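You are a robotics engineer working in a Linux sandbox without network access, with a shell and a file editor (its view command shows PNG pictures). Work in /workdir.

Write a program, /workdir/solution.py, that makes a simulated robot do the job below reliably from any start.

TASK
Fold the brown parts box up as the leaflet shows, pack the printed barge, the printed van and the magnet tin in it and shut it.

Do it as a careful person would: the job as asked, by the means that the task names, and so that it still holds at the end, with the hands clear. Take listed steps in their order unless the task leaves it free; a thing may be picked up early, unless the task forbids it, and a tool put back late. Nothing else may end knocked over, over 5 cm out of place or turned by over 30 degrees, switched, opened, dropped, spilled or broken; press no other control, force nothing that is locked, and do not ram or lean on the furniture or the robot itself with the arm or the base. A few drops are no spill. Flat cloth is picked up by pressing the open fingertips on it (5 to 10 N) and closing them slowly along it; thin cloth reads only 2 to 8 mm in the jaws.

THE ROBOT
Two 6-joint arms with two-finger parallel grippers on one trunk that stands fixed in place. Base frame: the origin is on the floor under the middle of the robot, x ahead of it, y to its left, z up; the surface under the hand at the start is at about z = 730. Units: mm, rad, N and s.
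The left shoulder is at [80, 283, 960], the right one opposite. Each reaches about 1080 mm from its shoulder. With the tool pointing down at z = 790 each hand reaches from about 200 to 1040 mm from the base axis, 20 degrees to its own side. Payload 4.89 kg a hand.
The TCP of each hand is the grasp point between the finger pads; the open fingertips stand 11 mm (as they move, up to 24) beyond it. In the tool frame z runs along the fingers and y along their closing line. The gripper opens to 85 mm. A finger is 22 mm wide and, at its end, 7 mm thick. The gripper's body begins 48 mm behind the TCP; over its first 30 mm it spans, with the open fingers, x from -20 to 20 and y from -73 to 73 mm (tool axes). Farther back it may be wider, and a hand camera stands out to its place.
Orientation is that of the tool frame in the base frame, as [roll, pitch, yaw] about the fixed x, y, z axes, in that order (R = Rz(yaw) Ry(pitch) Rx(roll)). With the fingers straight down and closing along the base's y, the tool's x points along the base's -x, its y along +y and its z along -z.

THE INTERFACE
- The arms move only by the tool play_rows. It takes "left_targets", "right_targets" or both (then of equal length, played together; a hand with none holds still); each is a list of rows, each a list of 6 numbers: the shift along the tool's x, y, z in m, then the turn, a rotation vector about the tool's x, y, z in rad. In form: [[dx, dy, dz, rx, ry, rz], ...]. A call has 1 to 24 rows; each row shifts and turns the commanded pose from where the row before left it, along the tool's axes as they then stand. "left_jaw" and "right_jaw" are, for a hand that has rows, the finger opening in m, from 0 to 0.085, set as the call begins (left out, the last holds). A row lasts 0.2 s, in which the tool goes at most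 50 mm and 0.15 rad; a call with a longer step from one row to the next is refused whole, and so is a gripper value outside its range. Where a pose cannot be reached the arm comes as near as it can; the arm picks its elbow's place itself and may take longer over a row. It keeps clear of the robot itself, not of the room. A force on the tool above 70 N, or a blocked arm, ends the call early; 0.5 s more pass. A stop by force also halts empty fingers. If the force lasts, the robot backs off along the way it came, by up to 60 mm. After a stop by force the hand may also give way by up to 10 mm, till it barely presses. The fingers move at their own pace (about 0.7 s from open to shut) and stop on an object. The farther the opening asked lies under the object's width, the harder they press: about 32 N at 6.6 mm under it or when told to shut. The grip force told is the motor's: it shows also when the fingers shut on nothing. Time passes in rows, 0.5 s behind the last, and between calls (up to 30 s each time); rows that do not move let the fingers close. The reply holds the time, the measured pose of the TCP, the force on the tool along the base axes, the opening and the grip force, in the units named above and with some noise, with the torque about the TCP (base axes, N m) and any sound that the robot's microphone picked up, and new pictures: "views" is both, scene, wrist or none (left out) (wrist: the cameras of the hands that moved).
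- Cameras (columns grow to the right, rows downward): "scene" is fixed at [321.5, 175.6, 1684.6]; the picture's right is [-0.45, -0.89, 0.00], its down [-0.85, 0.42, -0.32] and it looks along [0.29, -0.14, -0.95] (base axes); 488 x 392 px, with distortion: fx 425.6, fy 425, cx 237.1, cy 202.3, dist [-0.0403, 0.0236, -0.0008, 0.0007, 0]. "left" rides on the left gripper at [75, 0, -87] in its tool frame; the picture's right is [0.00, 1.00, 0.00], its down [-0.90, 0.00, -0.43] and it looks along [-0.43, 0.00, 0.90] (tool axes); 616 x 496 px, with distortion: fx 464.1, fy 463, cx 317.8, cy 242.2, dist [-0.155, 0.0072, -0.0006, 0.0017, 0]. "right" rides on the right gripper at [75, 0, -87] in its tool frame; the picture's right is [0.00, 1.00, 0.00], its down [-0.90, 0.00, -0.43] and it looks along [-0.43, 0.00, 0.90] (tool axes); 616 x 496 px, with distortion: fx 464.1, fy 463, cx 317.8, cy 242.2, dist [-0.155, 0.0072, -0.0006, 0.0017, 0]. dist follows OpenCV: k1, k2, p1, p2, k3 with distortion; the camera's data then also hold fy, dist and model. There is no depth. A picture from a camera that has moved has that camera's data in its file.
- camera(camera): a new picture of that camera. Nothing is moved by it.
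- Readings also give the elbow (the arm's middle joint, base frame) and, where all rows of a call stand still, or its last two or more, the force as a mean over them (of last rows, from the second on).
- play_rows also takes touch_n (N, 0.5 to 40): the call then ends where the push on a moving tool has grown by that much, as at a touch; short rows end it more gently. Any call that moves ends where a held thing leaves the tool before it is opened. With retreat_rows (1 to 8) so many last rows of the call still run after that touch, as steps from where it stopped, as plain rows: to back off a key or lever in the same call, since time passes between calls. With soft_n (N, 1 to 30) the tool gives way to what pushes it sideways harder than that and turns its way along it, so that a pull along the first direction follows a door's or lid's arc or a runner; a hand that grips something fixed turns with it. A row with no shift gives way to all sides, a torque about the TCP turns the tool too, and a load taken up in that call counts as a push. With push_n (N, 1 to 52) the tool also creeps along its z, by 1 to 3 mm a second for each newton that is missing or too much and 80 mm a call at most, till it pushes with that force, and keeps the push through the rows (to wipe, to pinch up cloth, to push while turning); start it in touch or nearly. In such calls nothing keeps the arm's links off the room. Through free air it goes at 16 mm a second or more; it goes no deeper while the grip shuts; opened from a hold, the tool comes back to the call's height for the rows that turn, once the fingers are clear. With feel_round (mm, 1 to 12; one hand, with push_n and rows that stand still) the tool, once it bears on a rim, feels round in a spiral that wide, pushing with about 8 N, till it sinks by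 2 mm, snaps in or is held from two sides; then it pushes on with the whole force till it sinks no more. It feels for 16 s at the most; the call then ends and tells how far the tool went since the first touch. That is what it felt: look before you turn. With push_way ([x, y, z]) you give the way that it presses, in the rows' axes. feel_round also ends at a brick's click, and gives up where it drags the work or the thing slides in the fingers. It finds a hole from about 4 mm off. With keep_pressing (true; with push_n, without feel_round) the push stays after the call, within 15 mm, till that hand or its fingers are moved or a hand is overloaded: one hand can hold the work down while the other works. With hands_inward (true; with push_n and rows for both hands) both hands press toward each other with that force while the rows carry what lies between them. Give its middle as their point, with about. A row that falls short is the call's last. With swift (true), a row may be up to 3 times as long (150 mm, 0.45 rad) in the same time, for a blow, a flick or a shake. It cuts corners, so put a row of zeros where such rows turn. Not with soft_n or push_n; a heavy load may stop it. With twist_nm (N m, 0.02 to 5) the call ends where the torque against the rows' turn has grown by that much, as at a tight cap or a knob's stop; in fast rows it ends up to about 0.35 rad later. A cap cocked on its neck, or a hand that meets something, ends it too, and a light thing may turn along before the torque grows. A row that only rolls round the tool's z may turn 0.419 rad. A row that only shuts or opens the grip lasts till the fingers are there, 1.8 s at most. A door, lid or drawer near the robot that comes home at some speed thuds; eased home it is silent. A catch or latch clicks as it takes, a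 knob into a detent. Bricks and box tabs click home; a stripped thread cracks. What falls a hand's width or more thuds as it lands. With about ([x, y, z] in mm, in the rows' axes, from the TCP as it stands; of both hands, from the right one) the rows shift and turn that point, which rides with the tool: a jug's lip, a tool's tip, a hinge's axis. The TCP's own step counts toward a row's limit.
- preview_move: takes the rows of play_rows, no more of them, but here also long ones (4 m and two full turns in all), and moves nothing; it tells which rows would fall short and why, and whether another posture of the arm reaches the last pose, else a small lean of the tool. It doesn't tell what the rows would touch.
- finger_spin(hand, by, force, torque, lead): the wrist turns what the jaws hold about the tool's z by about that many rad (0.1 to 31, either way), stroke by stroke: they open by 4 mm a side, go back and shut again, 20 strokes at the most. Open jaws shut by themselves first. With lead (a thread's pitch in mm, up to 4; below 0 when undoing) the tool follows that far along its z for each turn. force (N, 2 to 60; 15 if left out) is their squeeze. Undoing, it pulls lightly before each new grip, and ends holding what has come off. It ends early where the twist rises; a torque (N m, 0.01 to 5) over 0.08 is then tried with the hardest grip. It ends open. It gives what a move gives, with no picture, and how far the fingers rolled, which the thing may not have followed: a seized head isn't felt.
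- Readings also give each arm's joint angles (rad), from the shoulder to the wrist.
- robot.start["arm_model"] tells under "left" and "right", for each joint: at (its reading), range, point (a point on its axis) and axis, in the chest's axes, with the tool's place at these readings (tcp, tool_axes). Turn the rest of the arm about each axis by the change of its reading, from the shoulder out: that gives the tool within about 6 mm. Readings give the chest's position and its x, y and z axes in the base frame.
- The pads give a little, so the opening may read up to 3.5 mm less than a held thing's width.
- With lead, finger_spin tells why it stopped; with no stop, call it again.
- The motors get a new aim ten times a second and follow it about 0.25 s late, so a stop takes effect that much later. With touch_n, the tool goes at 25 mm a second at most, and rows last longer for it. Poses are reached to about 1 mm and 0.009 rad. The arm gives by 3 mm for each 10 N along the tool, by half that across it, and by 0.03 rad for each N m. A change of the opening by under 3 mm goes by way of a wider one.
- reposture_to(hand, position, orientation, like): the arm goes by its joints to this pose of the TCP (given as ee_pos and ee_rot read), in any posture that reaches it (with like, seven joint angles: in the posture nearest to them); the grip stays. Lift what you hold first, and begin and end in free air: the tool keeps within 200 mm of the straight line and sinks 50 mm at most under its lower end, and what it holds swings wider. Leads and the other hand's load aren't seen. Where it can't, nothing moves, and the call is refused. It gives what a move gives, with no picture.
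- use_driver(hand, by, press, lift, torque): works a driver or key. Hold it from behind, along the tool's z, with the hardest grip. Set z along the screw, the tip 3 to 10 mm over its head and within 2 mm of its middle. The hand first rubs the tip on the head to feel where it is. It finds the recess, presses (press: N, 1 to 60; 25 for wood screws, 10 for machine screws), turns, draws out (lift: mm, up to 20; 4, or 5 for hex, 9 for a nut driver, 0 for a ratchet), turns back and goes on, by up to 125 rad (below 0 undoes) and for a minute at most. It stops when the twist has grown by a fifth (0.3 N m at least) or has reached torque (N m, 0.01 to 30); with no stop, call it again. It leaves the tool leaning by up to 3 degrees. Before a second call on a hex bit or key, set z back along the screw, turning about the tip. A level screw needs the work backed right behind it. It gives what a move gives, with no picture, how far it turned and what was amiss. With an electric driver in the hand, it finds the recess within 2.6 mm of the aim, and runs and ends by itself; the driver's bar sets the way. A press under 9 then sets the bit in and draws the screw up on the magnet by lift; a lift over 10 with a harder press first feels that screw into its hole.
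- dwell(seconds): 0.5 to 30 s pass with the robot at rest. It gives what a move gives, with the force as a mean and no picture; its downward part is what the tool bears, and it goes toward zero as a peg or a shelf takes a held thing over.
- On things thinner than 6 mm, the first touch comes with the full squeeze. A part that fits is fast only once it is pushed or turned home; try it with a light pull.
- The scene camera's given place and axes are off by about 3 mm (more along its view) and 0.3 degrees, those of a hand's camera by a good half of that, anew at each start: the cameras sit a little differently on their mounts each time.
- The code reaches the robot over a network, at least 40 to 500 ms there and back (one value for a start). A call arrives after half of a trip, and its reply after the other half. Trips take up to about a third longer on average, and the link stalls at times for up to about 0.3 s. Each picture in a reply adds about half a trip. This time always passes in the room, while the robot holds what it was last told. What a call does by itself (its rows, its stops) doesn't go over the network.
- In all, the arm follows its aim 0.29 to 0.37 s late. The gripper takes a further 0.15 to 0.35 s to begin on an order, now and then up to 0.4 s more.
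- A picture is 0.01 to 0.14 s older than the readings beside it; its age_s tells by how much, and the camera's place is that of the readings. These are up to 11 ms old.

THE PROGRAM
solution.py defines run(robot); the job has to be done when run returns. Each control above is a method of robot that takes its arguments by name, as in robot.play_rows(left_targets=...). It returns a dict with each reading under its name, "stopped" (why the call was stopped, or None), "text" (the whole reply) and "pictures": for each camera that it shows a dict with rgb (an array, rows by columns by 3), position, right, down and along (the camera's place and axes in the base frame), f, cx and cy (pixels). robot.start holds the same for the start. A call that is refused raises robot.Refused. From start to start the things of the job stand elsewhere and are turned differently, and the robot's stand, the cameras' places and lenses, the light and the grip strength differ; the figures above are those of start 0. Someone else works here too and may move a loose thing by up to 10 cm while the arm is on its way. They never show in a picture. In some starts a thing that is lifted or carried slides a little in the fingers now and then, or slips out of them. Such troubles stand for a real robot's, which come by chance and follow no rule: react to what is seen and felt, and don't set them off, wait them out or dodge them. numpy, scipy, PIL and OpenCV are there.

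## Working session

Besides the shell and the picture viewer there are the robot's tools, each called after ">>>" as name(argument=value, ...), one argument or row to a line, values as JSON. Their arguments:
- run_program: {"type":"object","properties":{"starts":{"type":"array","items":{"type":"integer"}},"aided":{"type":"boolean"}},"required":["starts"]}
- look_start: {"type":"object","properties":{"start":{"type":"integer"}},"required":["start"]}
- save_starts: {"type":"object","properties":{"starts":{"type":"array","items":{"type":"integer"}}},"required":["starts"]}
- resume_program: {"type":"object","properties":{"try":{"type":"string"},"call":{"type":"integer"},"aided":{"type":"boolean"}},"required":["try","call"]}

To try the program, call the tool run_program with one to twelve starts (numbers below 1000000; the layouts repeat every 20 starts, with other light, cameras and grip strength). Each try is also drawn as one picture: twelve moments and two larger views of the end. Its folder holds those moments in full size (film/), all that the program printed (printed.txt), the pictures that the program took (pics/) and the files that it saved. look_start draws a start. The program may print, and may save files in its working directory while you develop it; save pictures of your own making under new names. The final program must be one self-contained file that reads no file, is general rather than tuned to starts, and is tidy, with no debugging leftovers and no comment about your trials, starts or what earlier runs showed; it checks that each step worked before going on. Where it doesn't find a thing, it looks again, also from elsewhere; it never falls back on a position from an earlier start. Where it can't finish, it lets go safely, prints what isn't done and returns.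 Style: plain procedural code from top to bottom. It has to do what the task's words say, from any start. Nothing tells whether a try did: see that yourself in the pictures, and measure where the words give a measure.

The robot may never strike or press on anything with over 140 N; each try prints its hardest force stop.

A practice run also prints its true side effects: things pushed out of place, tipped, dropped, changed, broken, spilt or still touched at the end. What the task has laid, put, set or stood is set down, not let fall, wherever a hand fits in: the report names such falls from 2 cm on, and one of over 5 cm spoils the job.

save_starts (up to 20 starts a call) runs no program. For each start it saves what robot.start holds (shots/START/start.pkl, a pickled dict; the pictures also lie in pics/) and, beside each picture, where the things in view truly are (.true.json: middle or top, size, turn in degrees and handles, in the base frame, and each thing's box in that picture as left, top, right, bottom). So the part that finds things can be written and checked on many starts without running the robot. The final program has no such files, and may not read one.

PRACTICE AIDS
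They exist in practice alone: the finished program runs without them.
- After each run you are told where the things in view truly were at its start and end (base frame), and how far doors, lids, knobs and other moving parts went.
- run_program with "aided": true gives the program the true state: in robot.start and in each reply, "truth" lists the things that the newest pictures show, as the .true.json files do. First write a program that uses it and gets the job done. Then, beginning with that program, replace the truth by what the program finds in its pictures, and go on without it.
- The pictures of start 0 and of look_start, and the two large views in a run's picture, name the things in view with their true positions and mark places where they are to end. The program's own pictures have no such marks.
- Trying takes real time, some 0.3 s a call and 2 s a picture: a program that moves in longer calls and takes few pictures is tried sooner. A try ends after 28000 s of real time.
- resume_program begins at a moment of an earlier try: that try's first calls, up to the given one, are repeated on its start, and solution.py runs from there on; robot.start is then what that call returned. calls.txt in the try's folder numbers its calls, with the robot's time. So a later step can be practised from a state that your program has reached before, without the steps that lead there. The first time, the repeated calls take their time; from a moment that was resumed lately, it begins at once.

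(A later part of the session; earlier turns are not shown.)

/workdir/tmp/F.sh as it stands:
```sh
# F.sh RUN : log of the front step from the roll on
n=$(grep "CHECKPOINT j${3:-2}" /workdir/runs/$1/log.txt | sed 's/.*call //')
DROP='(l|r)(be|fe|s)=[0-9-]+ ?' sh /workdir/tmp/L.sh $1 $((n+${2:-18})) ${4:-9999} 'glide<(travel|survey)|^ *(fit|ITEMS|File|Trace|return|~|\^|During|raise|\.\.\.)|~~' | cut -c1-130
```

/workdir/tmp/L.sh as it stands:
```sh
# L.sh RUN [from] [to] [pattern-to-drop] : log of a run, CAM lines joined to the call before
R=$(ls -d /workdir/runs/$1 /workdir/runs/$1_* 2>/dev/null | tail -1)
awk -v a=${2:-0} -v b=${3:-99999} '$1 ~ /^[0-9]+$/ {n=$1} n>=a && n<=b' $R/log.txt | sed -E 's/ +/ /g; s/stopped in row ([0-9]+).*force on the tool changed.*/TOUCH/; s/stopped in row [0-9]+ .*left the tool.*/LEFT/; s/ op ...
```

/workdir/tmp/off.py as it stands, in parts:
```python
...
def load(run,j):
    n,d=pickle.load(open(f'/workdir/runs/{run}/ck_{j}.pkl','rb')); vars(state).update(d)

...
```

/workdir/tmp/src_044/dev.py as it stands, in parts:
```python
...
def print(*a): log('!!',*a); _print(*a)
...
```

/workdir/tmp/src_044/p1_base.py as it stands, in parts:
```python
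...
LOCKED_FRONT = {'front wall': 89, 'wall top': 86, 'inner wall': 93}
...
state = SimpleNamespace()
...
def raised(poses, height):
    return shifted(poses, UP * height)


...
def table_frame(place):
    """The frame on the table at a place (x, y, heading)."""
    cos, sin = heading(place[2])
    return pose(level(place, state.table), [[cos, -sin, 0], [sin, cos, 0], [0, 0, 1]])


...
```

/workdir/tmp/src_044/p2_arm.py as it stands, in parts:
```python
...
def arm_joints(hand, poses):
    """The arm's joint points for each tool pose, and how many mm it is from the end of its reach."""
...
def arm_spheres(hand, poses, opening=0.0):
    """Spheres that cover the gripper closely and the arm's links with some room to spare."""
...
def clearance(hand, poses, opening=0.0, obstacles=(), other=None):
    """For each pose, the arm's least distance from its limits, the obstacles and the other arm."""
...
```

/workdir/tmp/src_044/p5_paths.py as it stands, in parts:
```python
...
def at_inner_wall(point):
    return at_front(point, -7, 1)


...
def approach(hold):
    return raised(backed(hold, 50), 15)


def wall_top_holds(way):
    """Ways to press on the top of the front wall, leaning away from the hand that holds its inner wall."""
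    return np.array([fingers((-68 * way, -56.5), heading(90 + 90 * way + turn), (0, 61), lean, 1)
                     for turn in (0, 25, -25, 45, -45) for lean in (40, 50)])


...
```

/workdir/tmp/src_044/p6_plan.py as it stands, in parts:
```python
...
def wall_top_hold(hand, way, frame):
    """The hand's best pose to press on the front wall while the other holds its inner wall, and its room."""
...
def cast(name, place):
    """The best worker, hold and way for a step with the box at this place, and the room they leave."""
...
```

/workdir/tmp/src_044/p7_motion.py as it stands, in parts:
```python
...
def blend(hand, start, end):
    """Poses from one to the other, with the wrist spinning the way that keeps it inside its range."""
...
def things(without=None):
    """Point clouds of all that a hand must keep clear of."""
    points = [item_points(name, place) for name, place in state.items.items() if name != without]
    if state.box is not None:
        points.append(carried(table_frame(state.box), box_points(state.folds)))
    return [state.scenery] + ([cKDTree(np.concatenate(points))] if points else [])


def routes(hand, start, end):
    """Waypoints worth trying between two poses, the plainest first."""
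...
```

```bash
cd /workdir; sh tmp/F.sh 044_start38 1 2 119| cut -c1-220 | head -40; grep -n "^ *11[5-8]" runs/044_start38/calls.txt | cut -c1-500; for s in 25 26 27 28 29 30 34 39; do echo == $s; grep "roll_front<fold_front" runs/044_start$s/log.txt | sed -E 's/ +/ /g; s/roll_front<fold_front//; s/op0.*//' | cut -c1-70 | tail -n +2 | tr '\n' ';'; echo; done
```

```text
99 pin r [ 1.7 54.2 31.2] F[-0.4 -0.3 -1. ] 
100 pin r [ 1.4 54.3 28.4] F[ 0.2 6.7 30.7] | 
 SEE left True err [-0.4 -1. ] 0.2
105 retreat l [ 4.1 -169.1 30.8] F[-0.8 0.2 -0.4] 
106 touch_table l [ 2.7 -169.5 23.9] F[-0.5 0.1 1.5] TOUCH
107 lift_edge l [ 3. -169.4 23.9] F[ 0.2 -0.5 2.5] 
108 push_and_lift l [ 1.2 -168.1 24. ] F[ 5.1 -12.4 2.4] 
109 push_and_lift l [ -1.6 -139.7 62.1] F[ 0.2 -3.9 2.4] 
110 lift_edge l [ -1.5 -144. 66.9] F[-0.9 -2.1 -1.1] 
111 lift_edge l [ 0.3 -175.9 67.5] F[ 0.3 -0.4 0.7] 
113 roll_front<fold_front l [ -1.7 -77.7 98. ] F[-1.4 -1.7 2.7] 
114 roll_front<fold_front l [ -0.4 -33.8 79.7] F[ 0.8 -2. 2.9] 
115 roll_front<fold_front l [ -1.7 -24.5 37.8] F[-0.1 1.4 3.2] 
116 roll_front<fold_front l [ -1.1 -26.8 34.2] F[2.1 2.4 1.9] 
117 roll_front<fold_front l [ -1. -28.8 34.1] F[-0.9 11. 0.4] 
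118 roll_front<fold_front l [ -1.4 -30.8 35.8] F[0.7 1.8 1.9] stopped in row 4 (left hand): the force on the tool passed its limit
!! fold_front: stopped in row 4 (left hand): the force on the tool passed its limit at 70 N (the readings are from after the stop)
119 retreat<let_go l [ -0.6 -24. 125. ] F[ 0.7 1. -1. ] 
115:115 387.7 s play_rows
116:116 389.7 s play_rows
117:117 391.8 s play_rows
118:118 393.5 s play_rows
== 25
115 343s lift_edge< r [ -0.6 -142.7 68.8] F[-0.3 -1.4 -0.8] ;116 345s lift_edge< r [ 0.6 -172.1 69.1] F[ 0.5 -0.1 0.8] ;118 353s  r [ -0.5 -85. 99.5] F[-0.1 -1.6 2.5] ;119 356s  r [ -0.4 -36.3 79.3] F[ 0.4 -2.5 3.9] ;120 359s  r [ 0.1 -24.3 36.8] F[-0.4 2. 3.3] ;121 361s  r [ 0.8 -24.2 35.1] F[ 0.9 11.9 0.5] ;122 363s  r [ 0.6 -29. 37.5] F[-0.8 17.2 3.3] ;123 364s  r [ 0.8 -33.3 38.2] F[-1.4 19.9 2.7] ;124 366s  r [ 0.8 -38.3 38.1] F[ 0. 18.2 4.5] ;125 368s  r [ 0.6 -41.1 37.5] F[-0.5 25.8 -0.6] ;126 370s  r [ 0.6 -43. 37.6] F[-1.1 31.2 -0.8] ;127 374s  r [ 0.4 -42.7 27.1] F[ 1.8 11.9 21.8] ;
== 26
118 372s lift_edge< r [ 0.2 -145.3 64.8] F[-0.1 -1.6 -0.8] ;119 374s lift_edge< r [ -0.2 -174.8 66.1] F[ 0.8 -0.9 0.3] ;121 381s  r [ 0.1 -78.4 98.4] F[-1.6 -1.7 4.3] ;122 384s  r [ 0.1 -35.7 79.3] F[-0.6 0.5 2.8] ;123 387s  r [ 0.9 -25.4 34.8] F[0.5 3.6 0.2] ;124 389s  r [ 0.4 -27.8 32.2] F[ 1.9 10.1 -4.4] ;125 391s  r [ -0.1 -32. 32.6] F[ 2.6 10.9 -5.3] ;126 393s  r [ -0.3 -36.6 33.5] F[ 1.1 13.6 -5.5] ;127 394s  r [ -0. -41.3 34. ] F[ 0.3 20.2 -4.6] ;128 396s  r [ -0.2 -44.2 32.4] F[ 1.2 27.5 -7.7] ;129 398s  r [ -0.2 -47. 31.5] F[ 1.2 29.3 -8.9] ;130 402s  r [ -0.1 -47.8 27.1] F[-4.6 2.7 24.3] ;
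== 27
146 461s lift_edge< r [ 0.1 -144.7 67. ] F[-0.1 -1.3 -0.7] ;147 463s lift_edge< r [ -0.3 -175. 67.1] F[ 0.1 -0.2 0.3] ;149 470s  r [ -0.3 -78.3 99.4] F[-1.5 -2.5 2.9] ;150 472s  r [ 0.4 -36. 80.6] F[0.3 0.1 3. ] ;151 476s  r [ -0.4 -24.6 37.2] F[-0.1 2.8 2. ] ;152 477s  r [ -0.2 -25.1 34.1] F[-0.7 10.7 0.1] ;153 479s  r [ -0.1 -30.4 33.7] F[ 0.9 13.6 0.2] ;154 481s  r [ 0.3 -36.2 34. ] F[ 1.2 11.2 0.1] ;155 483s  r [ 0.4 -40.3 33.2] F[ 2.1 22.9 -3.1] ;156 484s  r [ 0.9 -42.9 33. ] F[ 1.3 27.7 -3.5] ;157 486s  r [ 1.3 -44.8 32.8] F[ 1. 31.4 -5.3] ;158 490s  r [ 0.8 -46. 27.2] F[ 5.2 -2.9 24. ] ;
== 28
120 393s lift_edge< r [ 0.9 -142.3 67.9] F[ 0.1 -1.4 0.2] ;121 395s lift_edge< r [ 0.1 -172.7 67.2] F[-0.8 0.8 0.3] ;123 403s  r [ -0.4 -78.6 98.3] F[ 1.5 -1.6 2.1] ;124 405s  r [ -0.3 -36.3 79.7] F[ 1.2 -0.1 2.7] ;125 409s  r [ -0.6 -24.9 36.2] F[-0.4 2.3 1. ] ;126 411s  r [ -0.4 -26.3 32.9] F[ 1.6 11.6 -4.5] ;127 413s  r [ -0.5 -31.5 32.5] F[ 0.1 15. -6.2] ;128 415s  r [ -0. -37.4 32.8] F[-0.4 12.5 -6.1] ;129 417s  r [ -0.2 -41.1 32. ] F[ 0.6 23.1 -9.3] ;130 418s  r [ -0.7 -44. 31.8] F[ 2.8 29.1 -11.5] ;131 420s  r [ -0.6 -46. 31.7] F[ 1.3 33.7 -12.7] ;132 424s  r [ -0.6 -46.7 27.3] F[-4.6 1.2 23. ] ;
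== 29
133 427s lift_edge< l [ 0.4 -143.5 67.7] F[-1.1 -1.8 0.5] ;134 429s lift_edge< l [ -0. -174.3 66.6] F[-0. -0.9 0.5] ;136 436s  l [ -0.7 -78.8 98. ] F[-1.2 -1.5 2.7] ;137 439s  l [ -0.4 -35.8 80.1] F[-0.7 -2.3 3.2] ;138 442s  l [ 0.6 -25.5 36.8] F[0.2 2. 2.2] ;139 444s  l [ 0.5 -28.4 34.1] F[1.9 2.9 1.4] ;140 446s  l [ -0.3 -31.7 34.5] F[0.4 9.8 2.1] ;141 448s  l [ -0.3 -35.9 35.1] F[ 1.4 13.7 3.7] ;142 450s  l [ -1.1 -43.4 36.1] F[ 1.3 12.9 5.1] ;143 452s  l [ -1.1 -44.5 35.6] F[ 1.7 25.6 7. ] ;144 453s  l [ -0.9 -46.5 35.5] F[ 0.4 28.6 7.3] ;145 455s  l [ -1. -47.5 35.5] F[ 2.1 31.8 9.3] ;146 459s  l [ -1.8 -48.3 27.2] F[ 2.7 22.2 25.3] ;
== 30
112 371s lift_edge< r [ 0.3 -145.6 67.4] F[ 0.4 -1.7 -0.3] ;113 373s lift_edge< r [ -0.2 -175.9 67.2] F[0.6 0.4 0.1] ;115 381s  r [ -0.7 -78.2 99. ] F[-0.9 -2.7 1.4] ;116 383s  r [ -0.4 -36.4 80.3] F[-0.5 -2. 2.5] ;117 387s  r [ -0.3 -25.1 35.3] F[0.4 1.8 1.2] ;118 389s  r [ -0.3 -25.6 32.1] F[-0.3 7.2 -3. ] ;119 391s  r [ -1. -31.1 30.8] F[ 1.9 11.1 -6.8] ;120 393s  r [ -1. -34.2 31.4] F[ 2.2 18.1 -6.5] ;121 395s  r [ -1.3 -39.3 31.5] F[ 1.9 20.5 -5.1] ;122 397s  r [ -1.3 -44.8 32.1] F[ 0.4 17.5 -3.8] ;123 399s  r [ -1.7 -48. 31.9] F[ 0.9 29.4 -6.8] ;124 401s  r [ -1.8 -50.2 30.9] F[ 1.2 28.3 -8.7] ;125 403s  r [ -1.8 -51.7 30.3] F[ 2.3 34.5 -9.6] ;126 407s  r [ -1.5 -52.7 27.3] F[-11. 10.9 24.9] ;
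== 34
125 386s lift_edge< r [ -0.5 -143.9 69.2] F[-0.4 -2.5 -0.4] ;126 388s lift_edge< r [ 0.7 -173.8 68.7] F[-0. 0.2 0.2] ;128 395s  r [ 1.8 -77.1 100.8] F[ 0.6 -2.4 2.3] ;129 398s  r [ 1. -34. 81.8] F[ 1.8 -1.1 4.2] ;130 401s  r [ 0.5 -23.3 38.5] F[0.8 2.6 1.7] ;131 403s  r [ 0.4 -26.4 34.8] F[-1.1 7.6 -0.1] ;132 405s  r [ 0.4 -29.6 35.3] F[ 0.6 11.4 0.5] ;133 407s  r [ 0.5 -36. 34.7] F[ 0.3 13. 0.7] ;134 408s  r [ 0.5 -40.4 32.4] F[ 0.2 22.2 -3.3] ;135 410s  r [ 1. -43.5 32. ] F[-0.5 26.9 -4.4] ;136 412s  r [ 1.3 -45.3 32.1] F[-1.5 30.3 -6.2] ;137 416s  r [ 1.3 -46.1 27.2] F[ 2.4 -2.2 19.7] ;
== 39
144 474s lift_edge< r [ -0.1 -140.4 66.6] F[-0.1 -1.3 -0.6] ;145 475s lift_edge< r [ -0.4 -170.9 67.9] F[-0. 0.4 -0.4] ;147 483s  r [ 0.4 -78.1 99.2] F[-0.7 -1.7 3.1] ;148 486s  r [ 0.6 -36.3 79.6] F[-0.2 0.4 2.7] ;149 489s  r [ 0.6 -24.9 35.9] F[-0. 1.8 2.5] ;150 491s  r [ 0.3 -28.4 33.7] F[0.1 2.5 0.3] ;151 492s  r [ 0.1 -32.6 33.5] F[1.2 7.9 0.2] ;152 494s  r [ 0. -37.8 34.3] F[0.2 8.7 2.2] ;153 496s  r [ -0.2 -40.7 34.6] F[-0.1 17.4 3.9] ;154 498s  r [ 0. -42.9 34.4] F[-1.8 23.3 5.5] ;155 500s  r [ 0.5 -45.6 34.5] F[-0.4 28.5 2.2] ;156 503s  r [ 1.8 -45.8 27.2] F[-5.3 16.2 24.2] ;
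```

```bash
cd /workdir; sh tmp/F.sh 044_start29 26 2 175| cut -c1-220 | head -40; for s in 21:399 39:401 30:359 38:432; do r=${s%:*}; n=${s#*:}; echo "== $r"; sed -n "$((n-9)),$((n+3))p" runs/044_start$r/log.txt | sed -E 's/ +/ /g; s/(l|r)(be|fe|s|w)=[0-9-]+ ?//g' | cut -c1-200; done
```

```text
144 roll_front<fold_front l [ -0.9 -46.5 35.5] F[ 0.4 28.6 7.3] 
145 roll_front<fold_front l [ -1. -47.5 35.5] F[ 2.1 31.8 9.3] 
146 roll_front<fold_front l [ -1.8 -48.3 27.2] F[ 2.7 22.2 25.3] heard: click, click
147 retreat r [ 1.1 55.6 36.7] F[-0.4 -0.8 0.1] 
148 retreat r [ 4.2 55.2 87.9] F[-0.1 -0.3 0.5] | fw=90 iw=100 wt=80
 FELT err [-0.6 -0.6] 0.0
!! fold_front: the right hand has no free way
150 retreat<let_go l [ 0.1 -31.9 105.5] F[-0.2 0.1 0.6] 
151 retreat<let_go r [ 2.3 112.3 163.1] F[-0.7 -0.6 0.3] | 
 SEE scene True err [1. 0.] -0.5 | fw=90 iw=99 wt=80
 SEE left True err [2.5 0.6] -0.6
 PLACE [663.5 89.6 124.4] [-15. -15. 0.] 1s
161 slide_box<make_room l [ 0.3 -20.8 28.6] F[ 0.5 -0.6 1.4] TOUCH
162 slide_box<make_room l [-5.6 11.5 28.2] F[ 1.3 -3.1 7.2] 
163 slide_box<make_room l [-2.2 -8.9 95.6] F[-0.5 0.1 0. ] | fw=90 iw=99 wt=80
 SEE left True err [ 1.2 -0.9] -0.6
== CHECKPOINT j3 call 166
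 PLACE [678.2 133.1 124.4] [15. 45. 0.] 0s
170 slide_box<make_room l [ -0.3 -19.3 28.6] F[-0. 0.1 0.3] TOUCH
171 slide_box<make_room l [ 38.6 -73. 28.3] F[-1.7 1.5 6.8] 
172 slide_box<make_room l [ 11.5 -35.6 94.6] F[-0.1 -0. -1. ] | fw=90 iw=99 wt=80
 SEE left True err [0.5 0.5] -0.1
== 21
== CHECKPOINT j7 call 302
303 940s retreat<glide<travel r [211.7 41.5 137. ] F[-0.1 -0.2 -0.2] op85.2 
304 CAM right pick<shift_item<pack bw=47 fw=89 iw=88 ll=24 lf=50 rwt=91
 ITEMS ['van'] van (array([-0.4, 1.8]), 1)
305 943s retreat<glide<pick r [212.2 44.4 88.2] F[-0.6 0.7 1.3] op46.2 
306 947s pick<shift_item<pack r [211.6 44.6 27.1] F[ 0.4 0.3 -0.9] op46.2 
307 950s pick<shift_item<pack r [211.6 44.5 27.2] F[-0.2 0.6 1. ] op24.1 
308 953s retreat<glide<pick r [211.8 44.7 93.1] F[-0.7 -1.1 0. ] op24.1 
309 956s retreat<glide<travel r [134. 18.8 128.7] F[0.2 0.1 0. ] op0.3 stopped in row 14 (right hand): the held thing left the tool; the commanded pose is now the measured one heard: thud
!! pack: the van slipped out of the fingers
310 960s retreat<let_go r [133.1 19.1 220. ] F[-0.1 -0.4 1.1] op0.3 
311 964s retreat<glide<travel r [ 170.5 -414.5 319.6] F[-0.2 0.6 0.5] op0.3 
312 CAM scene look_again 
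== 39
== CHECKPOINT j9 call 313
314 981s retreat<glide<travel l [116.5 569.6 317.3] F[ 0.1 -0.3 0.1] op85.0 
315 986s retreat<glide<travel r [-154.2 -151.5 134.3] F[-0.1 0.3 -0.1] op85.3 
316 CAM right pick<shift_item<pack bw=47 fw=89 iw=85 ll=24 wt=94
 ITEMS ['tin'] tin (array([-0.7, -0.8]), 1)
317 988s retreat<glide<pick r [-155.6 -155.5 83.9] F[-0.8 0.1 0.1] op76.5 
318 992s pick<shift_item<pack r [-155.1 -153.2 22.5] F[0.3 0.1 0.6] op76.5 
319 994s pick<shift_item<pack r [-155.2 -153.6 22.7] F[ 0.7 0.9 -0.7] op54.5 
320 997s retreat<glide<pick r [-155.8 -154.5 85.3] F[-0.2 -0.3 -0.7] op0.1 stopped in row 9 (right hand): the held thing left the tool; the commanded pose is now the measured one
!! pack: the tin slipped out of the fingers
321 1000s retreat<let_go r [-155.7 -153.6 175.2] F[-0.7 0.4 0.1] op0.1 
322 1004s retreat<glide<travel r [-626.6 -34.8 321.3] F[-0.5 -0.8 -0.3] op0.1 
323 CAM scene look_again 
== 30
== CHECKPOINT j8 call 281
282 918s retreat<glide<travel l [-173.6 210. 137.3] F[-0.7 -0.6 -0.3] op85.4 
283 CAM left pick<shift_item<pack bw=46 iw=87 ll=25 lf=51 rwt=92
 ITEMS ['barge'] barge (array([-1. , -0.9]), 0)
284 922s retreat<glide<pick l [-176.6 209.6 87.2] F[-0.3 0.5 -0.1] op53.5 
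285 925s pick<shift_item<pack l [-174.9 211.4 28. ] F[-0. 0.3 0.6] op53.5 
286 928s pick<shift_item<pack l [-174.7 211.4 28.1] F[-0.4 0.1 3.3] op30.7 
287 931s retreat<glide<pick l [-176. 211.4 93.2] F[-0.1 0.7 -0.6] op30.7 
288 934s retreat<glide<travel l [-128.3 139.4 221. ] F[-0. -1. 0.2] op0.1 stopped in row 14 (left hand): the held thing left the tool; the commanded pose is now the measured one heard: thud
!! pack: the barge slipped out of the fingers
289 939s retreat<glide<travel l [-184.6 533.1 319.8] F[ 0.4 0.3 -0.4] op0.1 
290 CAM scene look_again 
 fit 0.72 [616.5 6.2 13.5] {} 0.4s
== 38
330 1089s retreat<glide<travel l [-209.2 -45.5 139.8] F[ 0.3 -0.2 0.5] op85.2 
331 CAM left pick<shift_item<pack bw=47 fw=89 iw=86 ll=26 lf=51 
 ITEMS ['tin'] tin (array([ 0.3, -0.6]), -1)
332 1092s retreat<glide<pick l [-221.6 -50. 87.3] F[-0.8 -0.2 0.5] op76.4 
333 1096s pick<shift_item<pack l [-235.9 -57.9 31.9] F[ 0.1 -0.3 -0.3] op76.4 
334 1098s pick<shift_item<pack l [-236.8 -57. 41.4] F[0.9 2.4 8.6] op0.0 stopped in row 1 (left hand): the held thing left the tool; the commanded pose is now the measured one
335 1099s pick<shift_item<pack l [-236.6 -57.8 41.3] F[-1.1 7.5 19.2] op0.0 
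336 1103s pick<shift_item<pack l [-236.8 -57.7 40.5] F[ 0.5 -0.5 -0.1] op77.0 
337 1105s retreat<withdraw<pick l [-234.4 -60.8 97.8] F[-0.4 -0.3 -0.3] op77.0 
!! pack: the fingers missed the tin
338 1108s let_go l [-234.4 -60.8 97.8] F[ 0. -0.2 0. ] op85.3 
339 1111s retreat<let_go l [-213.1 -47. 184.2] F[0.2 0.8 0. ] op85.3 
340 1117s retreat<glide<travel l [ 521.1 -149.9 318.6] F[ 0.6 0.8 -0.1] op85.3 
```

View /workdir/runs/044_start30/film.png

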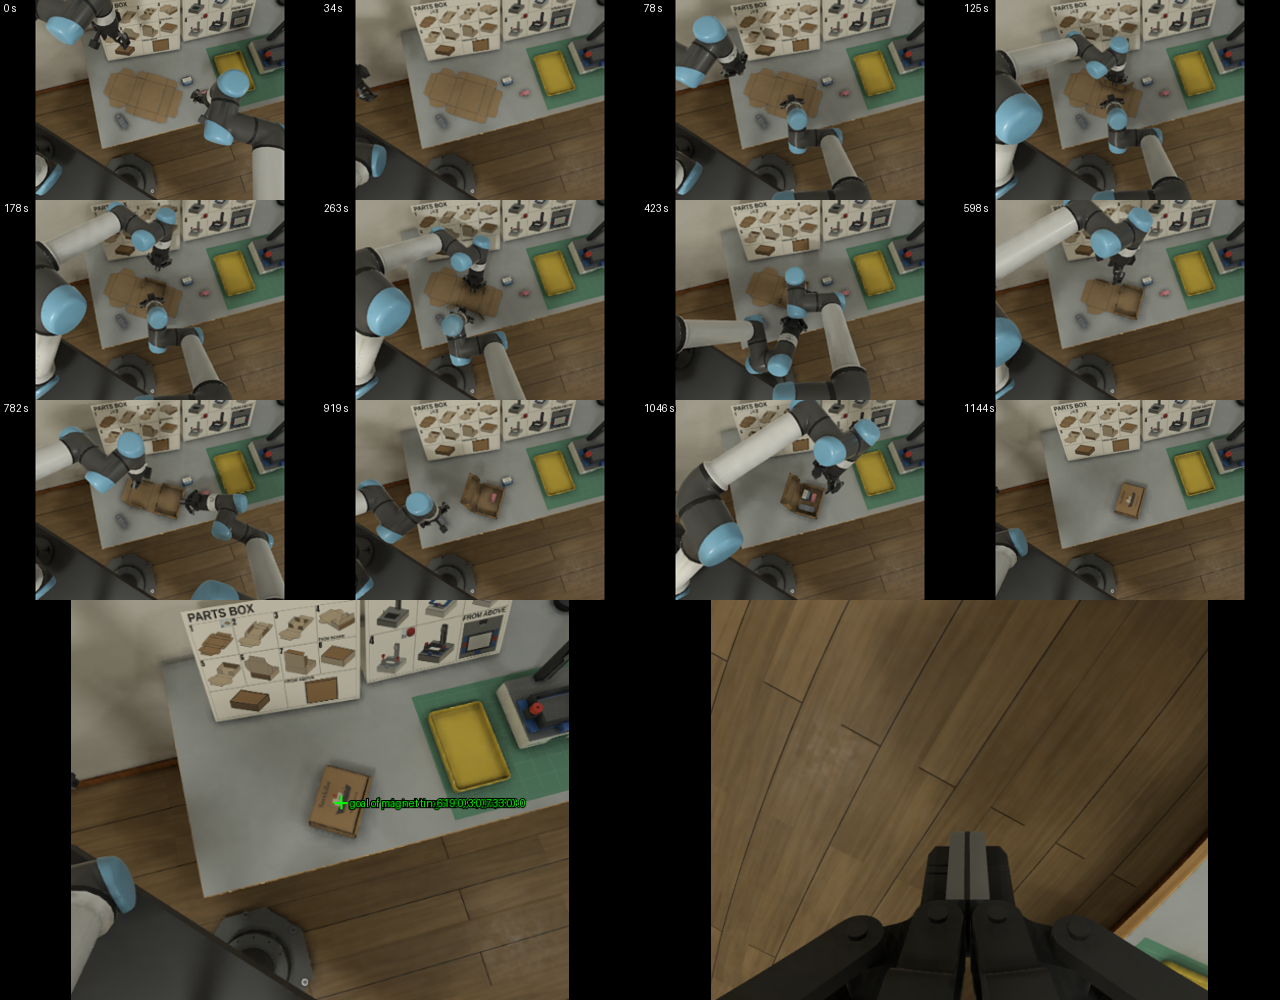

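```bash
cd /workdir; cat tmp/off.py; cat tmp/mo.py; cat tmp/sub.py; ls runs/044_start38/pics | tail -32 | grep png | tr '\n' ' '
```

```text
import sys,glob,pickle,json,time,numpy as np,cv2
np.set_printoptions(suppress=True,precision=1,linewidth=200)
exec(''.join(open(f).read() for f in sorted(glob.glob('/workdir/src/p[0-9]*.py'))))
def start(k):
    s=pickle.load(open(f'/workdir/shots/{k}/start.pkl','rb'))
    state.reading=s; state.table=730.; state.box=None; state.folds={}
    pic=dict(s['pictures']['scene'])
    pic['arms']=[(c,r+4) for h in HANDS for C,R,_ in [spheres_now(h)] for c,r in zip(C[0],R)]
    t=json.load(open(f'/workdir/shots/{k}/pics/000_scene.true.json')); t=t['things'] if isinstance(t,dict) else t
    return pic,{x['name']:x for x in t}
def show(view):
    g=view.light-(view.tint[...,0]-view.tint[...,1])/3
    im=np.clip(np.exp(np.dstack([g-view.tint[...,1],g,g+view.tint[...,0]]))-4,0,255).astype(np.uint8)
    im[~view.seen]//=3
    return im
def mont(ims,cols,f='/workdir/tmp/a.png'):
    while len(ims)%cols: ims.append(ims[0]*0)
    cv2.imwrite(f,np.vstack([np.hstack(ims[i:i+cols]) for i in range(0,len(ims),cols)]))
def setup(k):
    pic,T=start(k); pic['name']='scene'
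    b=max([fit_box(pic,p,{}) for p in search_box(pic,(550,0),550)],key=lambda x:x.agreement)
    tr=T['brown parts box']; off=np.array(tr['centre'][:2])-b.place[:2]
    pic['position']=np.array(pic['position'])+level(off); state.box=b.place+level(off); state.colours={'scene':b.colour}
    for n in ('bare','covered','leaflets','mat'): setattr(state,n,np.zeros((640,640),bool))
    add_to_map(pic); finish_map()
    return pic,T
NAMES={'van':'printed van','tin':'magnet tin','barge':'printed barge'}

from PIL import Image
def loadpic(run,name,jaw=0):
    j=json.load(open(f'/workdir/runs/{run}/pics/{name}.json')); j['rgb']=np.array(Image.open(f'/workdir/runs/{run}/pics/{name}.png').convert('RGB'))
    j['name']=cam=name.split('_')[1]; j['position']=np.array(j['position'],float); j['arms']=[]
    if cam!='scene':
        M=np.array([[0,1,0],[-0.9,0,-0.43],[-0.43,0,0.9]]); A=np.array([j['right'],j['down'],j['along']])
        U,_,V=np.linalg.svd(A.T@M); Rm=U@V
        P=pose(j['position']-Rm@(75,0,-87),Rm); C,R,_=arm_spheres(cam,P[None],jaw); j['arms']=[(c,r+4) for c,r in zip(C[0],R)]
    return j
def load(run,j):
    n,d=pickle.load(open(f'/workdir/runs/{run}/ck_{j}.pkl','rb')); vars(state).update(d)

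import re
AB={'rs':'right side','ls':'left side','rfe':'right front ear','rbe':'right back ear','lfe':'left front ear','lbe':'left back ear','fw':'front wall','wt':'wall top','iw':'inner wall','bw':'back wall','l':'lid','lf':'flap','rlw':'right wing','llw':'left wing'}
def shots(run):
    """every picture of a run in which the box was fitted, with truth"""
    L=open(f'/workdir/runs/{run}/log.txt').read().split('\n')
    pics=[p.split('/')[-1][:-4] for p in sorted(glob.glob(f'/workdir/runs/{run}/pics/*.png')) if '/000_' not in p]
    out=[];k=-1;T={};job=0;fits=[];jaw={}
    for l in L:
        m=re.match(r'\d+ \d+s \S+ (l|r) .*op([\d.]+)',l)
        if m: jaw[m.group(1)]=float(m.group(2))
        if 'CHECKPOINT' in l: job+=1
        if ' CAM ' in l:
            k+=1; fits=[]; who=l.split()[3] if len(l.split())>3 else ''; call=int(l.split()[0])
            T.update({AB[w.split('=')[0]]:float(w.split('=')[1]) for w in l.split() if '=' in w})
        if l.startswith('   fit'):
            fits.append((float(l.split()[1]),np.array(l[l.find('[')+1:l.find(']')].split(),float)))
        if l.startswith('   SEE') and 'True' in l and 'err' in l and job>0:
            e=np.r_[np.array(l[l.find('[')+1:l.find(']')].split(),float),float(l.split()[-1])]
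            p=max(fits,key=lambda f:f[0])[1]
            cam=pics[k].split('_')[1]
            out.append(SimpleNamespace(run=run,pic=pics[k],call=call,job=job,who=who,folds=dict(T),true=p-e,err=e,agree=max(f[0] for f in fits),jaw=jaw.get(cam[0],0),cam=cam))
    return out
def picture_of(s):
    load(s.run,'j0'); p=loadpic(s.run,s.pic,s.jaw)
    p['position']=p['position']+state.mounts[p['name']]@[p['right'],p['down']]
    return p
def overlay(p,place,folds,half=270):
    view=top_view(p,carried(table_frame(place),(0,50,0)),half,1.0); S=silhouette(view,place,folds); col=colours(view,S)
    ev=card_evidence(view,col); im=show(view); e=np.dstack([np.uint8(127+120*ev)]*3)
    cs,_=cv2.findContours(np.uint8(S),cv2.RETR_LIST,cv2.CHAIN_APPROX_NONE)
    cv2.drawContours(e,cs,-1,(0,0,255),1)
    return im,e
import sys,glob,cv2,numpy as np
# mo.py run cam from to cols scale
run=sorted(glob.glob(f'runs/{sys.argv[1]}*'))[-1]; cam=sys.argv[2]
f=[x for x in sorted(glob.glob(f'{run}/pics/*{cam}.png')) if '/000_' not in x]
a=int(sys.argv[3]); b=int(sys.argv[4]); f=f[a:(b if b else None)]; cols=int(sys.argv[5]); sc=float(sys.argv[6])
ims=[]
for x in f:
    i=cv2.resize(cv2.imread(x),(int(616*sc),int(496*sc)),interpolation=cv2.INTER_AREA); cv2.putText(i,x.split('/')[-1][:-4],(4,16),0,0.5,(0,0,255),1); ims.append(i)
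while len(ims)%cols: ims.append(ims[0]*0)
cv2.imwrite('tmp/a.png',np.vstack([np.hstack(ims[i:i+cols]) for i in range(0,len(ims),cols)]))
def sub(f,a,b,n=1):
    f='/workdir/src/'+f if '/' not in f else f
    import glob; f=glob.glob(f+'*')[0]
    s=open(f).read(); assert s.count(a)>=1,(f,a); assert n==0 or s.count(a)==n,(f,a,s.count(a)); open(f,'w').write(s.replace(a,b))
def swap(f,name,text):
    """replace top-level def"""
    import glob,re; f=glob.glob('/workdir/src/'+f+'*')[0]; s=open(f).read()
    i=s.index('def '+name+'('); m=re.search(r'\n\n\n(?=\S)',s[i:]); j=i+m.start() if m else len(s.rstrip('\n'))
    open(f,'w').write(s[:i]+text.strip('\n')+s[j:])
381_left.png 383_left.png 395_scene.png 397_left.png 400_left.png 410_left.png 421_left.png 428_right.png 434_right.png 438_left.png 440_left.png 442_left.png 444_left.png 446_left.png 454_left.png 456_scene.png 
```

```bash
cd /workdir; cat > tmp/t2.py <<'E'
exec(open('/workdir/tmp/off.py').read())
load('044_start29','j2')
state.box=np.array([678.5,104.6,124.4])-np.array([2.5,0.6,0])
state.folds.update(LOCKED_FRONT)
F=table_frame(state.box)
print(state.box, cast('front',state.box))
r=cast('front',state.box)
H=wall_top_holds(r.way); h,room=wall_top_hold(r.holder,r.way,F); print([i for i in range(len(H)) if np.allclose(H[i],h)],room)
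other=arm_spheres('left',(F@at_inner_wall((-8,2)))[None])
start_=F@raised(r.hold,50)
for i,h in enumerate(H):
    tgt=approach(F@h); best=[]
    for route in routes('right',start_,tgt):
        legs=[blend('right',a,b) for a,b in zip(route,route[1:]) if not np.allclose(a,b)]
        path=np.concatenate([start_[None],*legs,tgt[None]])
        rm=clearance('right',path,0,things(),other); steps=np.arange(len(path))
        wanted=np.minimum(np.minimum(rm[0]+steps,rm[-1]+steps[::-1])-2,12)
        best.append((rm-wanted).min())
    print(i,'end %.0f start %.0f'%(rm[-1],rm[0]),'spin',arm_joints('right',np.array([start_,tgt])).spin,np.round(best))
E
python3 tmp/t2.py; sed -n 432,452p runs/044_start38/log.txt | sed -E 's/ +/ /g; s/(l|r)(be|fe|s|w)=[0-9-]+ ?//g' | cut -c1-150 | grep -v travel;  python3 - <<'E'
import cv2,numpy as np
R='/workdir/runs/044_start38/pics/'
import glob
f=[x for x in sorted(glob.glob(R+'*.png')) if 325<int(x.split('/')[-1][:3])<372]
print([x.split('/')[-1] for x in f])
ims=[cv2.resize(cv2.imread(x),(400,322)) for x in f[:6]]
while len(ims)%3: ims.append(ims[0]*0)
cv2.imwrite('/workdir/tmp/a.png',np.vstack([np.hstack(ims[i:i+3]) for i in range(0,len(ims),3)]))
E
```

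```text
[676.  104.  124.4] namespace(room=np.float64(-8.64012043983572), worker='left', holder='right', hold=array([[ 0. ,  1. , -0. ,  0. ],
       [ 0.9, -0. , -0.5, 56. ],
       [-0.5,  0. , -0.9, 34.8],
       [ 0. ,  0. ,  0. ,  1. ]]), way=1)
[0] 5.551869793837916
0 end 17 start 17 spin [  -4. -116.] [ -29.  -31.  -35.  -39.  -20.  -35.  -20.  -35.  -20.  -35.  -20.  -35.  -20.  -35.  -20. -101. -101.  -39.  -20.  -39.  -20.  -39.  -20.  -39.  -20.  -39.  -20. -126. -126.]
1 end 6 start 17 spin [  -4.  -123.3] [ -22.  -25.  -35.  -46.  -30.  -35.  -30.  -35.  -30.  -35.  -30.  -35.  -30.  -35.  -30. -120. -120.  -46.  -30.  -46.  -30.  -46.  -30.  -46.  -30.  -46.  -30. -144. -144.]
2 end -72 start 17 spin [  -4.  -140.3] [   1.    1.  -19.  -48.  -45.  -19.  -45.  -19.  -45.  -19.  -45.  -19.  -45.  -19.  -45. -106. -104.  -48.  -45.  -48.  -45.  -48.  -45.  -48.  -45.  -48.  -45. -133. -130.]
3 end -102 start 17 spin [  -4.  -146.7] [   1.    1.  -18.  -46.  -49.  -18.  -49.  -18.  -49.  -18.  -49.  -18.  -49.  -18.  -49. -111. -109.  -46.  -49.  -46.  -49.  -46.  -49.  -46.  -49.  -46.  -49. -137. -134.]
4 end 36 start 17 spin [ -4.  -85.2] [-19. -21. -35. -37.   1. -35.   5. -35.   5. -35.  -8. -35.   5. -35.   5. -35.  -5. -37.   3. -37.   5. -37. -11. -37.   5. -37.   5. -37. -31.]
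5 end 38 start 17 spin [ -4.  -88.9] [-11. -19. -35. -37.   1. -35.   5. -35.   5. -35.  -8. -35.   5. -35.   5. -35.  -1. -37.   3. -37.   5. -37. -11. -37.   5. -37.   5. -37. -25.]
6 end -129 start 17 spin [  -4.  -155.8] [   1.    1.  -19.  -47.  -55.  -19.  -55.  -19.  -55.  -19.  -55.  -19.  -55.  -19.  -55.  -96.  -95.  -47.  -55.  -47.  -55.  -47.  -55.  -47.  -55.  -47.  -55. -122. -120.]
7 end -168 start 17 spin [  -4.  -160.2] [   1.    1.  -18.  -44.  -60.  -18.  -60.  -18.  -60.  -18.  -60.  -18.  -60.  -18.  -60.  -99.  -98.  -44.  -60.  -44.  -60.  -44.  -60.  -44.  -60.  -44.  -60. -124. -121.]
8 end 31 start 17 spin [ -4.  -58.7] [-13. -20. -35. -37.   1. -35.   5. -35.   5. -35.  -8. -35.   5. -35.   5. -35.   1. -37.   3. -37.   5. -37. -11. -37.   5. -37.   5. -37.  -3.]
9 end 32 start 17 spin [ -4.  -57.9] [ -8. -19. -35. -37.   1. -35.   5. -35.   5. -35.  -8. -35.   5. -35.   5. -35.   1. -37.   3. -37.   5. -37. -11. -37.   5. -37.   5. -37.  -3.]
!! pack: the fingers missed the tin
338 1108s let_go l [-234.4 -60.8 97.8] F[ 0. -0.2 0. ] op85.3 
339 1111s retreat<let_go l [-213.1 -47. 184.2] F[0.2 0.8 0. ] op85.3 
342 CAM scene look_again 
 fit 0.72 [698.1 100.2 151.5] {} 0.1s
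 SEE scene True err [ 1.1 -1.8] -0.5
344 CAM left look_from<look_down<inspect bw=47 fw=89 iw=86 ll=26 lf=51 rwt=93
 fit 0.85 [698.1 100.9 151.5] {} 0.2s
 SEE left True err [ 1.1 -1.1] -0.5
 ITEMS ['van', 'barge', 'tin'] van (array([1.1, 1.2]), 1) barge (array([ 1.7, -0.1]), -2)
 ITEMS ['tin'] tin (array([ 3.1, -5.1]), -2)
347 CAM left pick<shift_item<pack bw=47 fw=89 iw=86 llf=51 wt=93
 ITEMS ['tin'] tin (array([ 0.1, -1.1]), -2)
348 1143s retreat<glide<pick l [-224.8 -68.2 86.4] F[ 0.5 -0.2 0.1] op62.2 
349 1146s pick<shift_item<pack l [-243.8 -85.7 34.5] F[-0.1 0.6 -0.2] op62.2 
350 1149s pick<shift_item<pack l [-242.9 -86.5 34.7] F[0.1 0.5 0. ] op40.6 
['328_right.png', '330_right.png', '336_right.png', '341_right.png', '350_left.png', '352_left.png', '363_left.png', '366_right.png', '368_right.png']
```

View /workdir/tmp/a.png

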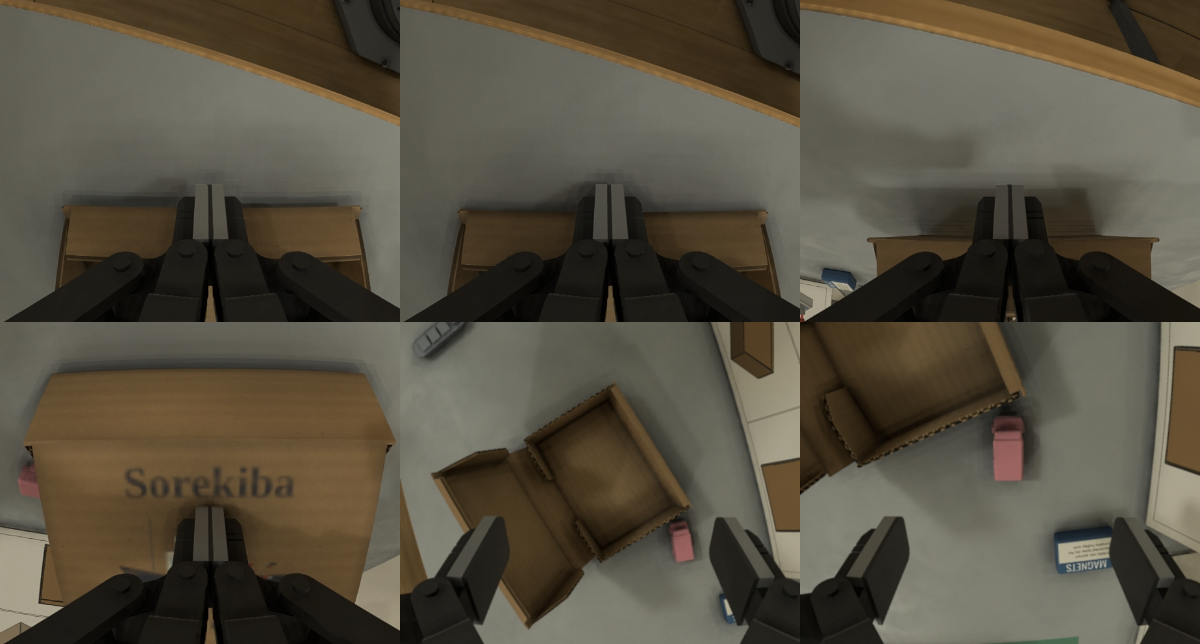

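```bash
cd /workdir; python3 - <<'E'
import cv2,numpy as np
R='/workdir/runs/044_start38/pics/'
f=[R+x+'.png' for x in ('383_left','395_scene','400_left')]
ims=[cv2.resize(cv2.imread(x),(480,386)) for x in f]
cv2.imwrite('/workdir/tmp/a.png',np.hstack(ims))
E
python3 - <<'E'
import json
for n in ('383_left','400_left'):
    j=json.load(open(f'/workdir/runs/044_start38/pics/{n}.json')); print(j['position'],j['along'])
E
```

```text
[823.4, 89.4, 937.1] [0.5775, -0.2607, -0.7736]
[921.8, 81.5, 971.7] [0.1013, -0.1672, -0.9807]
```

View /workdir/tmp/a.png

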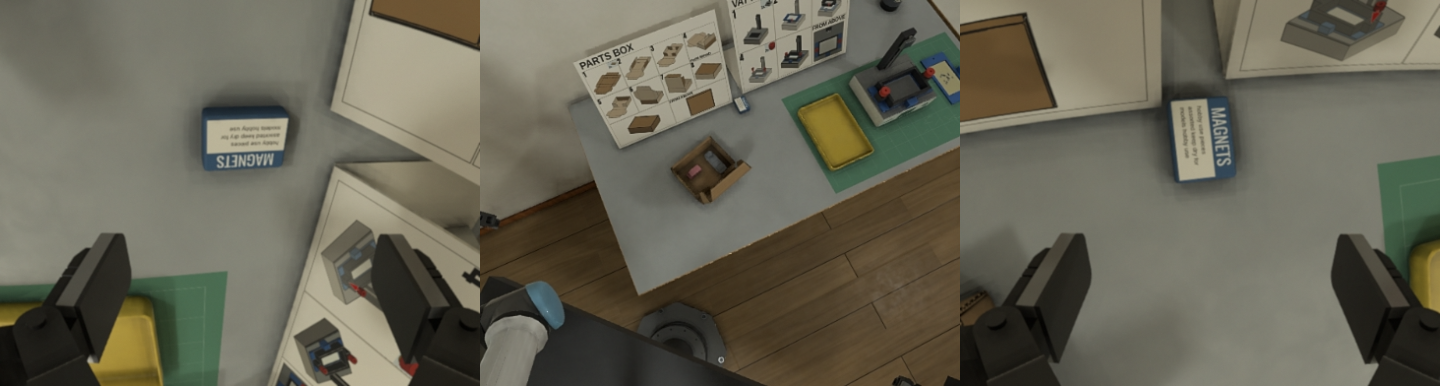

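```bash
cd /workdir; for s in 22 33 21; do echo "=== $s"; sh tmp/F.sh 044_start$s 14 | awk '/CHECKPOINT j3/{exit} {print}' | grep -E "gather_front|!!|FELT|wait|pinch|pin<|retreat.*fw" | sed -E 's/gather_front<fold_front/G/' | cut -c1-110; done
```

```text
=== 22
!! fold_front: INJECTED ('at_inner_wall', 1, 'roll_front')
196 G r [-36.2 -59. 59.7] F[ 0.5 -0. -0.4] op80.6 
197 G r [-36.3 -30.6 59.7] F[-1. -4.4 1.8] op81.5 
!! fold_front: the front wall is not where it was seen
216 G r [-36.8 -59.8 59. ] F[-0.7 0.1 0.1] op79.9 
217 G r [-36. -37.9 59. ] F[-0.4 -4.1 1.1] op80.7 TOUCH | fw=88 iw=45 wt=33
219 G r [-36.4 -51.8 57.2] F[ 1.3 -3.9 1.7] op65.6 | fw=88 iw=45 wt=33
221 G r [-36.9 -57.2 55.4] F[ 0.9 -0.9 0.4] op52.6 | fw=90 iw=46 wt=34
223 G r [-36.2 -55.2 53.2] F[ 0.6 -3.5 0.4] op40.9 | fw=90 iw=60 wt=44
225 G r [-36.5 -52.5 50.5] F[-0.3 -4.8 0. ] op33.0 | fw=90 iw=72 wt=54
227 G r [-36.1 -51.8 47.8] F[-1.4 2.5 1.5] op28.2 LEFT
228 G r [-35.9 -51.3 45.5] F[ 1.4 -1.2 1.7] op27.6 | fw=87 iw=88 wt=57
230 G r [-36.1 -52.9 38.1] F[ 1.5 -3.5 1.4] op20.2 | fw=89 iw=103 wt=59
232 G r [-36.3 -55.5 34.7] F[ 0.5 0.1 -1.7] op14.9 LEFT
233 G r [-36.8 -54.8 33.6] F[2.3 0.2 1.4] op16.4 | fw=89 iw=111 wt=58
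235 G r [-36.6 -58.1 32.6] F[-1.1 0.1 0.5] op9.1 
237 retreat l [-0.5 54.6 92.7] F[0.3 0.1 0. ] | fw=91 iw=120 wt=60
 FELT err [-0.4 0. ] 0.2
240 pin<fold_front l [ 73.9 -53.6 86.2] F[-0.7 0.3 0.3] 
241 pin<fold_front l [ 75.1 -52.1 74.9] F[-3.4 5.3 17.3] 
242 wait<fold_front l [ 76.1 -51.9 73.1] F[-7.1 7.8 41.9] r [-35.7 -58.3 33. ] F[ 0.7 -3.1 -0.1] op9.5 
243 pinch_tabs<fold_front r [-35.9 -57.5 33.1] F[-0.7 -0.3 -0.2] op14.5 heard: click, click
244 pinch_tabs<fold_front r [-36.5 -57.7 33.6] F[-0.8 -0.5 0.3] op28.2 
247 retreat l [115.3 -33.9 119.1] F[ 0.1 0.7 -0.8] | fw=89 iw=86 wt=93
=== 33
!! fold_front: INJECTED ('at_inner_wall', 1, 'roll_front')
140 G l [-36.1 -58.7 59.2] F[ 0.4 -0.3 0. ] op80.1 
141 G l [-35.7 -30.4 59.8] F[-0.5 -4. 2.3] op81.3 
!! fold_front: the front wall is not where it was seen
170 G r [ 36.4 -58.1 58.6] F[ 0.1 -1. -0.3] op80.4 
171 G r [ 36.8 -38.4 58.9] F[ 1. -3.2 0.6] op81.2 TOUCH | fw=88 iw=43 wt=34
173 G r [ 36.3 -52.5 57.3] F[ 1.8 -3. 1.9] op65.5 | fw=86 iw=43 wt=34
175 G r [ 36.4 -60.3 53.8] F[ 2.9 -10.8 -0.9] op56.4 | fw=71 iw=64 wt=34
177 G r [ 36.6 -58.6 50.8] F[ 3.5 -12.2 1. ] op46.6 | bw=1 fw=66 iw=80 wt=40
179 G r [ 36.4 -52.4 50.5] F[ 3.2 -4. -0.7] op42.7 | bw=2 fw=71 iw=105 wt=18
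!! fold_front: the inner wall jams
201 G r [ 36. -58.7 59. ] F[ 0.8 -0.2 -0.3] op80.1 
202 G r [ 35.8 -38.8 59.3] F[ 1.1 -3.4 1.2] op80.9 TOUCH | fw=89 iw=56 wt=30
204 G r [ 36.4 -52. 57.6] F[ 0.6 -3.7 1.2] op66.4 | fw=86 iw=56 wt=30
206 G r [ 36.2 -57. 54.7] F[-0.6 -2.8 -1.8] op53.3 | fw=87 iw=56 wt=30
208 G r [ 35.8 -54.9 53. ] F[ 0.5 -0.9 0.3] op42.4 | fw=90 iw=64 wt=40
210 G r [ 36.2 -52. 50.5] F[-0.4 -1.8 -0.4] op34.2 | fw=89 iw=77 wt=48
212 G r [ 35.7 -49.8 46.1] F[ 0.4 -0.8 3.3] op27.8 | fw=90 iw=90 wt=53
214 G r [ 35.6 -52.2 39.9] F[-1.2 -2.1 0.4] op20.7 LEFT
215 G r [ 35.7 -52.3 40.4] F[-1.6 -1.9 3.4] op20.7 | fw=89 iw=102 wt=58
217 G r [ 35.9 -54.6 34.8] F[-1. 2. 2.4] op18.6 LEFT
218 G r [ 36.1 -55.6 32.7] F[0. 2.3 2.5] op16.8 | fw=90 iw=110 wt=61
220 G r [ 36.3 -57.4 31.7] F[ 0.2 3.2 -0.3] op8.9 
222 retreat l [ 1.6 53.6 97. ] F[ 0.3 0.3 -0.3] | fw=90 iw=117 wt=62
 FELT err [-0.1 0.7] 0.1
226 pin<fold_front l [-75.2 -56.9 85.9] F[-0.6 0.1 0.7] 
227 pin<fold_front l [-75.5 -57.2 75.1] F[-0.4 -2. 23.4] 
228 wait<fold_front l [-75.8 -56.9 74. ] F[-1.5 -3.1 43.7] r [ 36.2 -58.4 31.5] F[0.1 1.6 0.3] op8.9 
229 pinch_tabs<fold_front r [ 36.2 -58.8 31.8] F[-0.3 0.1 0.2] op14.5 heard: click, click
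230 pinch_tabs<fold_front r [ 36.1 -59.2 32. ] F[ 0.6 -0.5 0. ] op28.4 
233 retreat l [-120.4 -57.2 143.9] F[-0.1 0.1 -0.6] | fw=89 iw=87 wt=92
=== 21
!! fold_front: INJECTED ('at_inner_wall', 1, 'roll_front')
144 G r [ 36. -57.4 59.5] F[ 1.4 -1.5 -0.1] op80.9 
145 G r [ 35.7 -44.2 59.7] F[ 0.4 -3.5 -0.2] op81.4 TOUCH | fw=89 iw=71 wt=6
147 G r [ 35.9 -52.6 57.9] F[-1.3 -3.4 1.7] op65.6 | fw=87 iw=71 wt=6
149 G r [ 36.1 -60.3 53.9] F[ 2.9 -8.8 -0.4] op54.4 | fw=76 iw=92 wt=5
151 G r [ 36.3 -56.7 51. ] F[-0.4 -2.3 -1.2] op43.2 LEFT
152 G r [ 36.4 -55.9 53.8] F[-0.1 -2.8 -2. ] op43.2 | bw=1 fw=85 iw=101 wt=8
154 G r [ 36.2 -52.4 53.4] F[0.5 0.4 2.7] op32.8 | bw=1 fw=88 iw=112 wt=11
156 G r [ 35.9 -52.9 49.7] F[ 1.5 -3.1 -1.5] op26.6 LEFT
157 G r [ 36.7 -49.4 46.8] F[-0. 0.3 1.8] op30.7 | fw=88 iw=130 wt=11
159 G r [ 35.5 -50.6 40.3] F[ 0.6 1.9 -0.6] op22.2 LEFT
160 G r [ 35.4 -51.1 39.8] F[-1.6 2.8 4.3] op21.5 | fw=90 iw=136 wt=19
162 G r [ 35.6 -53.3 36.8] F[-2. 1.5 11.2] op17.6 | fw=91 iw=130 wt=34
164 G r [ 36.1 -57.3 33.2] F[0.6 2.9 1.1] op9.1 
166 retreat l [-2.5 55. 94.4] F[0.1 0.4 0.1] | fw=91 iw=121 wt=58
 FELT err [-2.9 2.4] -0.3
170 pin<fold_front l [-75.7 -56.7 86. ] F[ 0.2 -0.3 0.2] 
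171 pin<fold_front l [-75.6 -56.4 75.4] F[-1.6 -1.1 17.2] 
172 wait<fold_front l [-75.9 -56.5 74.6] F[-3.4 -2.1 44.3] r [ 37. -58.3 33.1] F[2.2 1.1 1.7] op9.1 
173 pinch_tabs<fold_front r [ 36.7 -58.8 32.3] F[0.7 0. 0.6] op13.9 heard: click, click
174 pinch_tabs<fold_front r [ 36.6 -58.5 32.2] F[0.1 0.5 0. ] op28.1 
177 retreat l [-120.4 -56.3 141.6] F[ 0.1 -1.2 0.2] | fw=89 iw=87 wt=92
!! fold_front: the front wall did not stay folded | 
```

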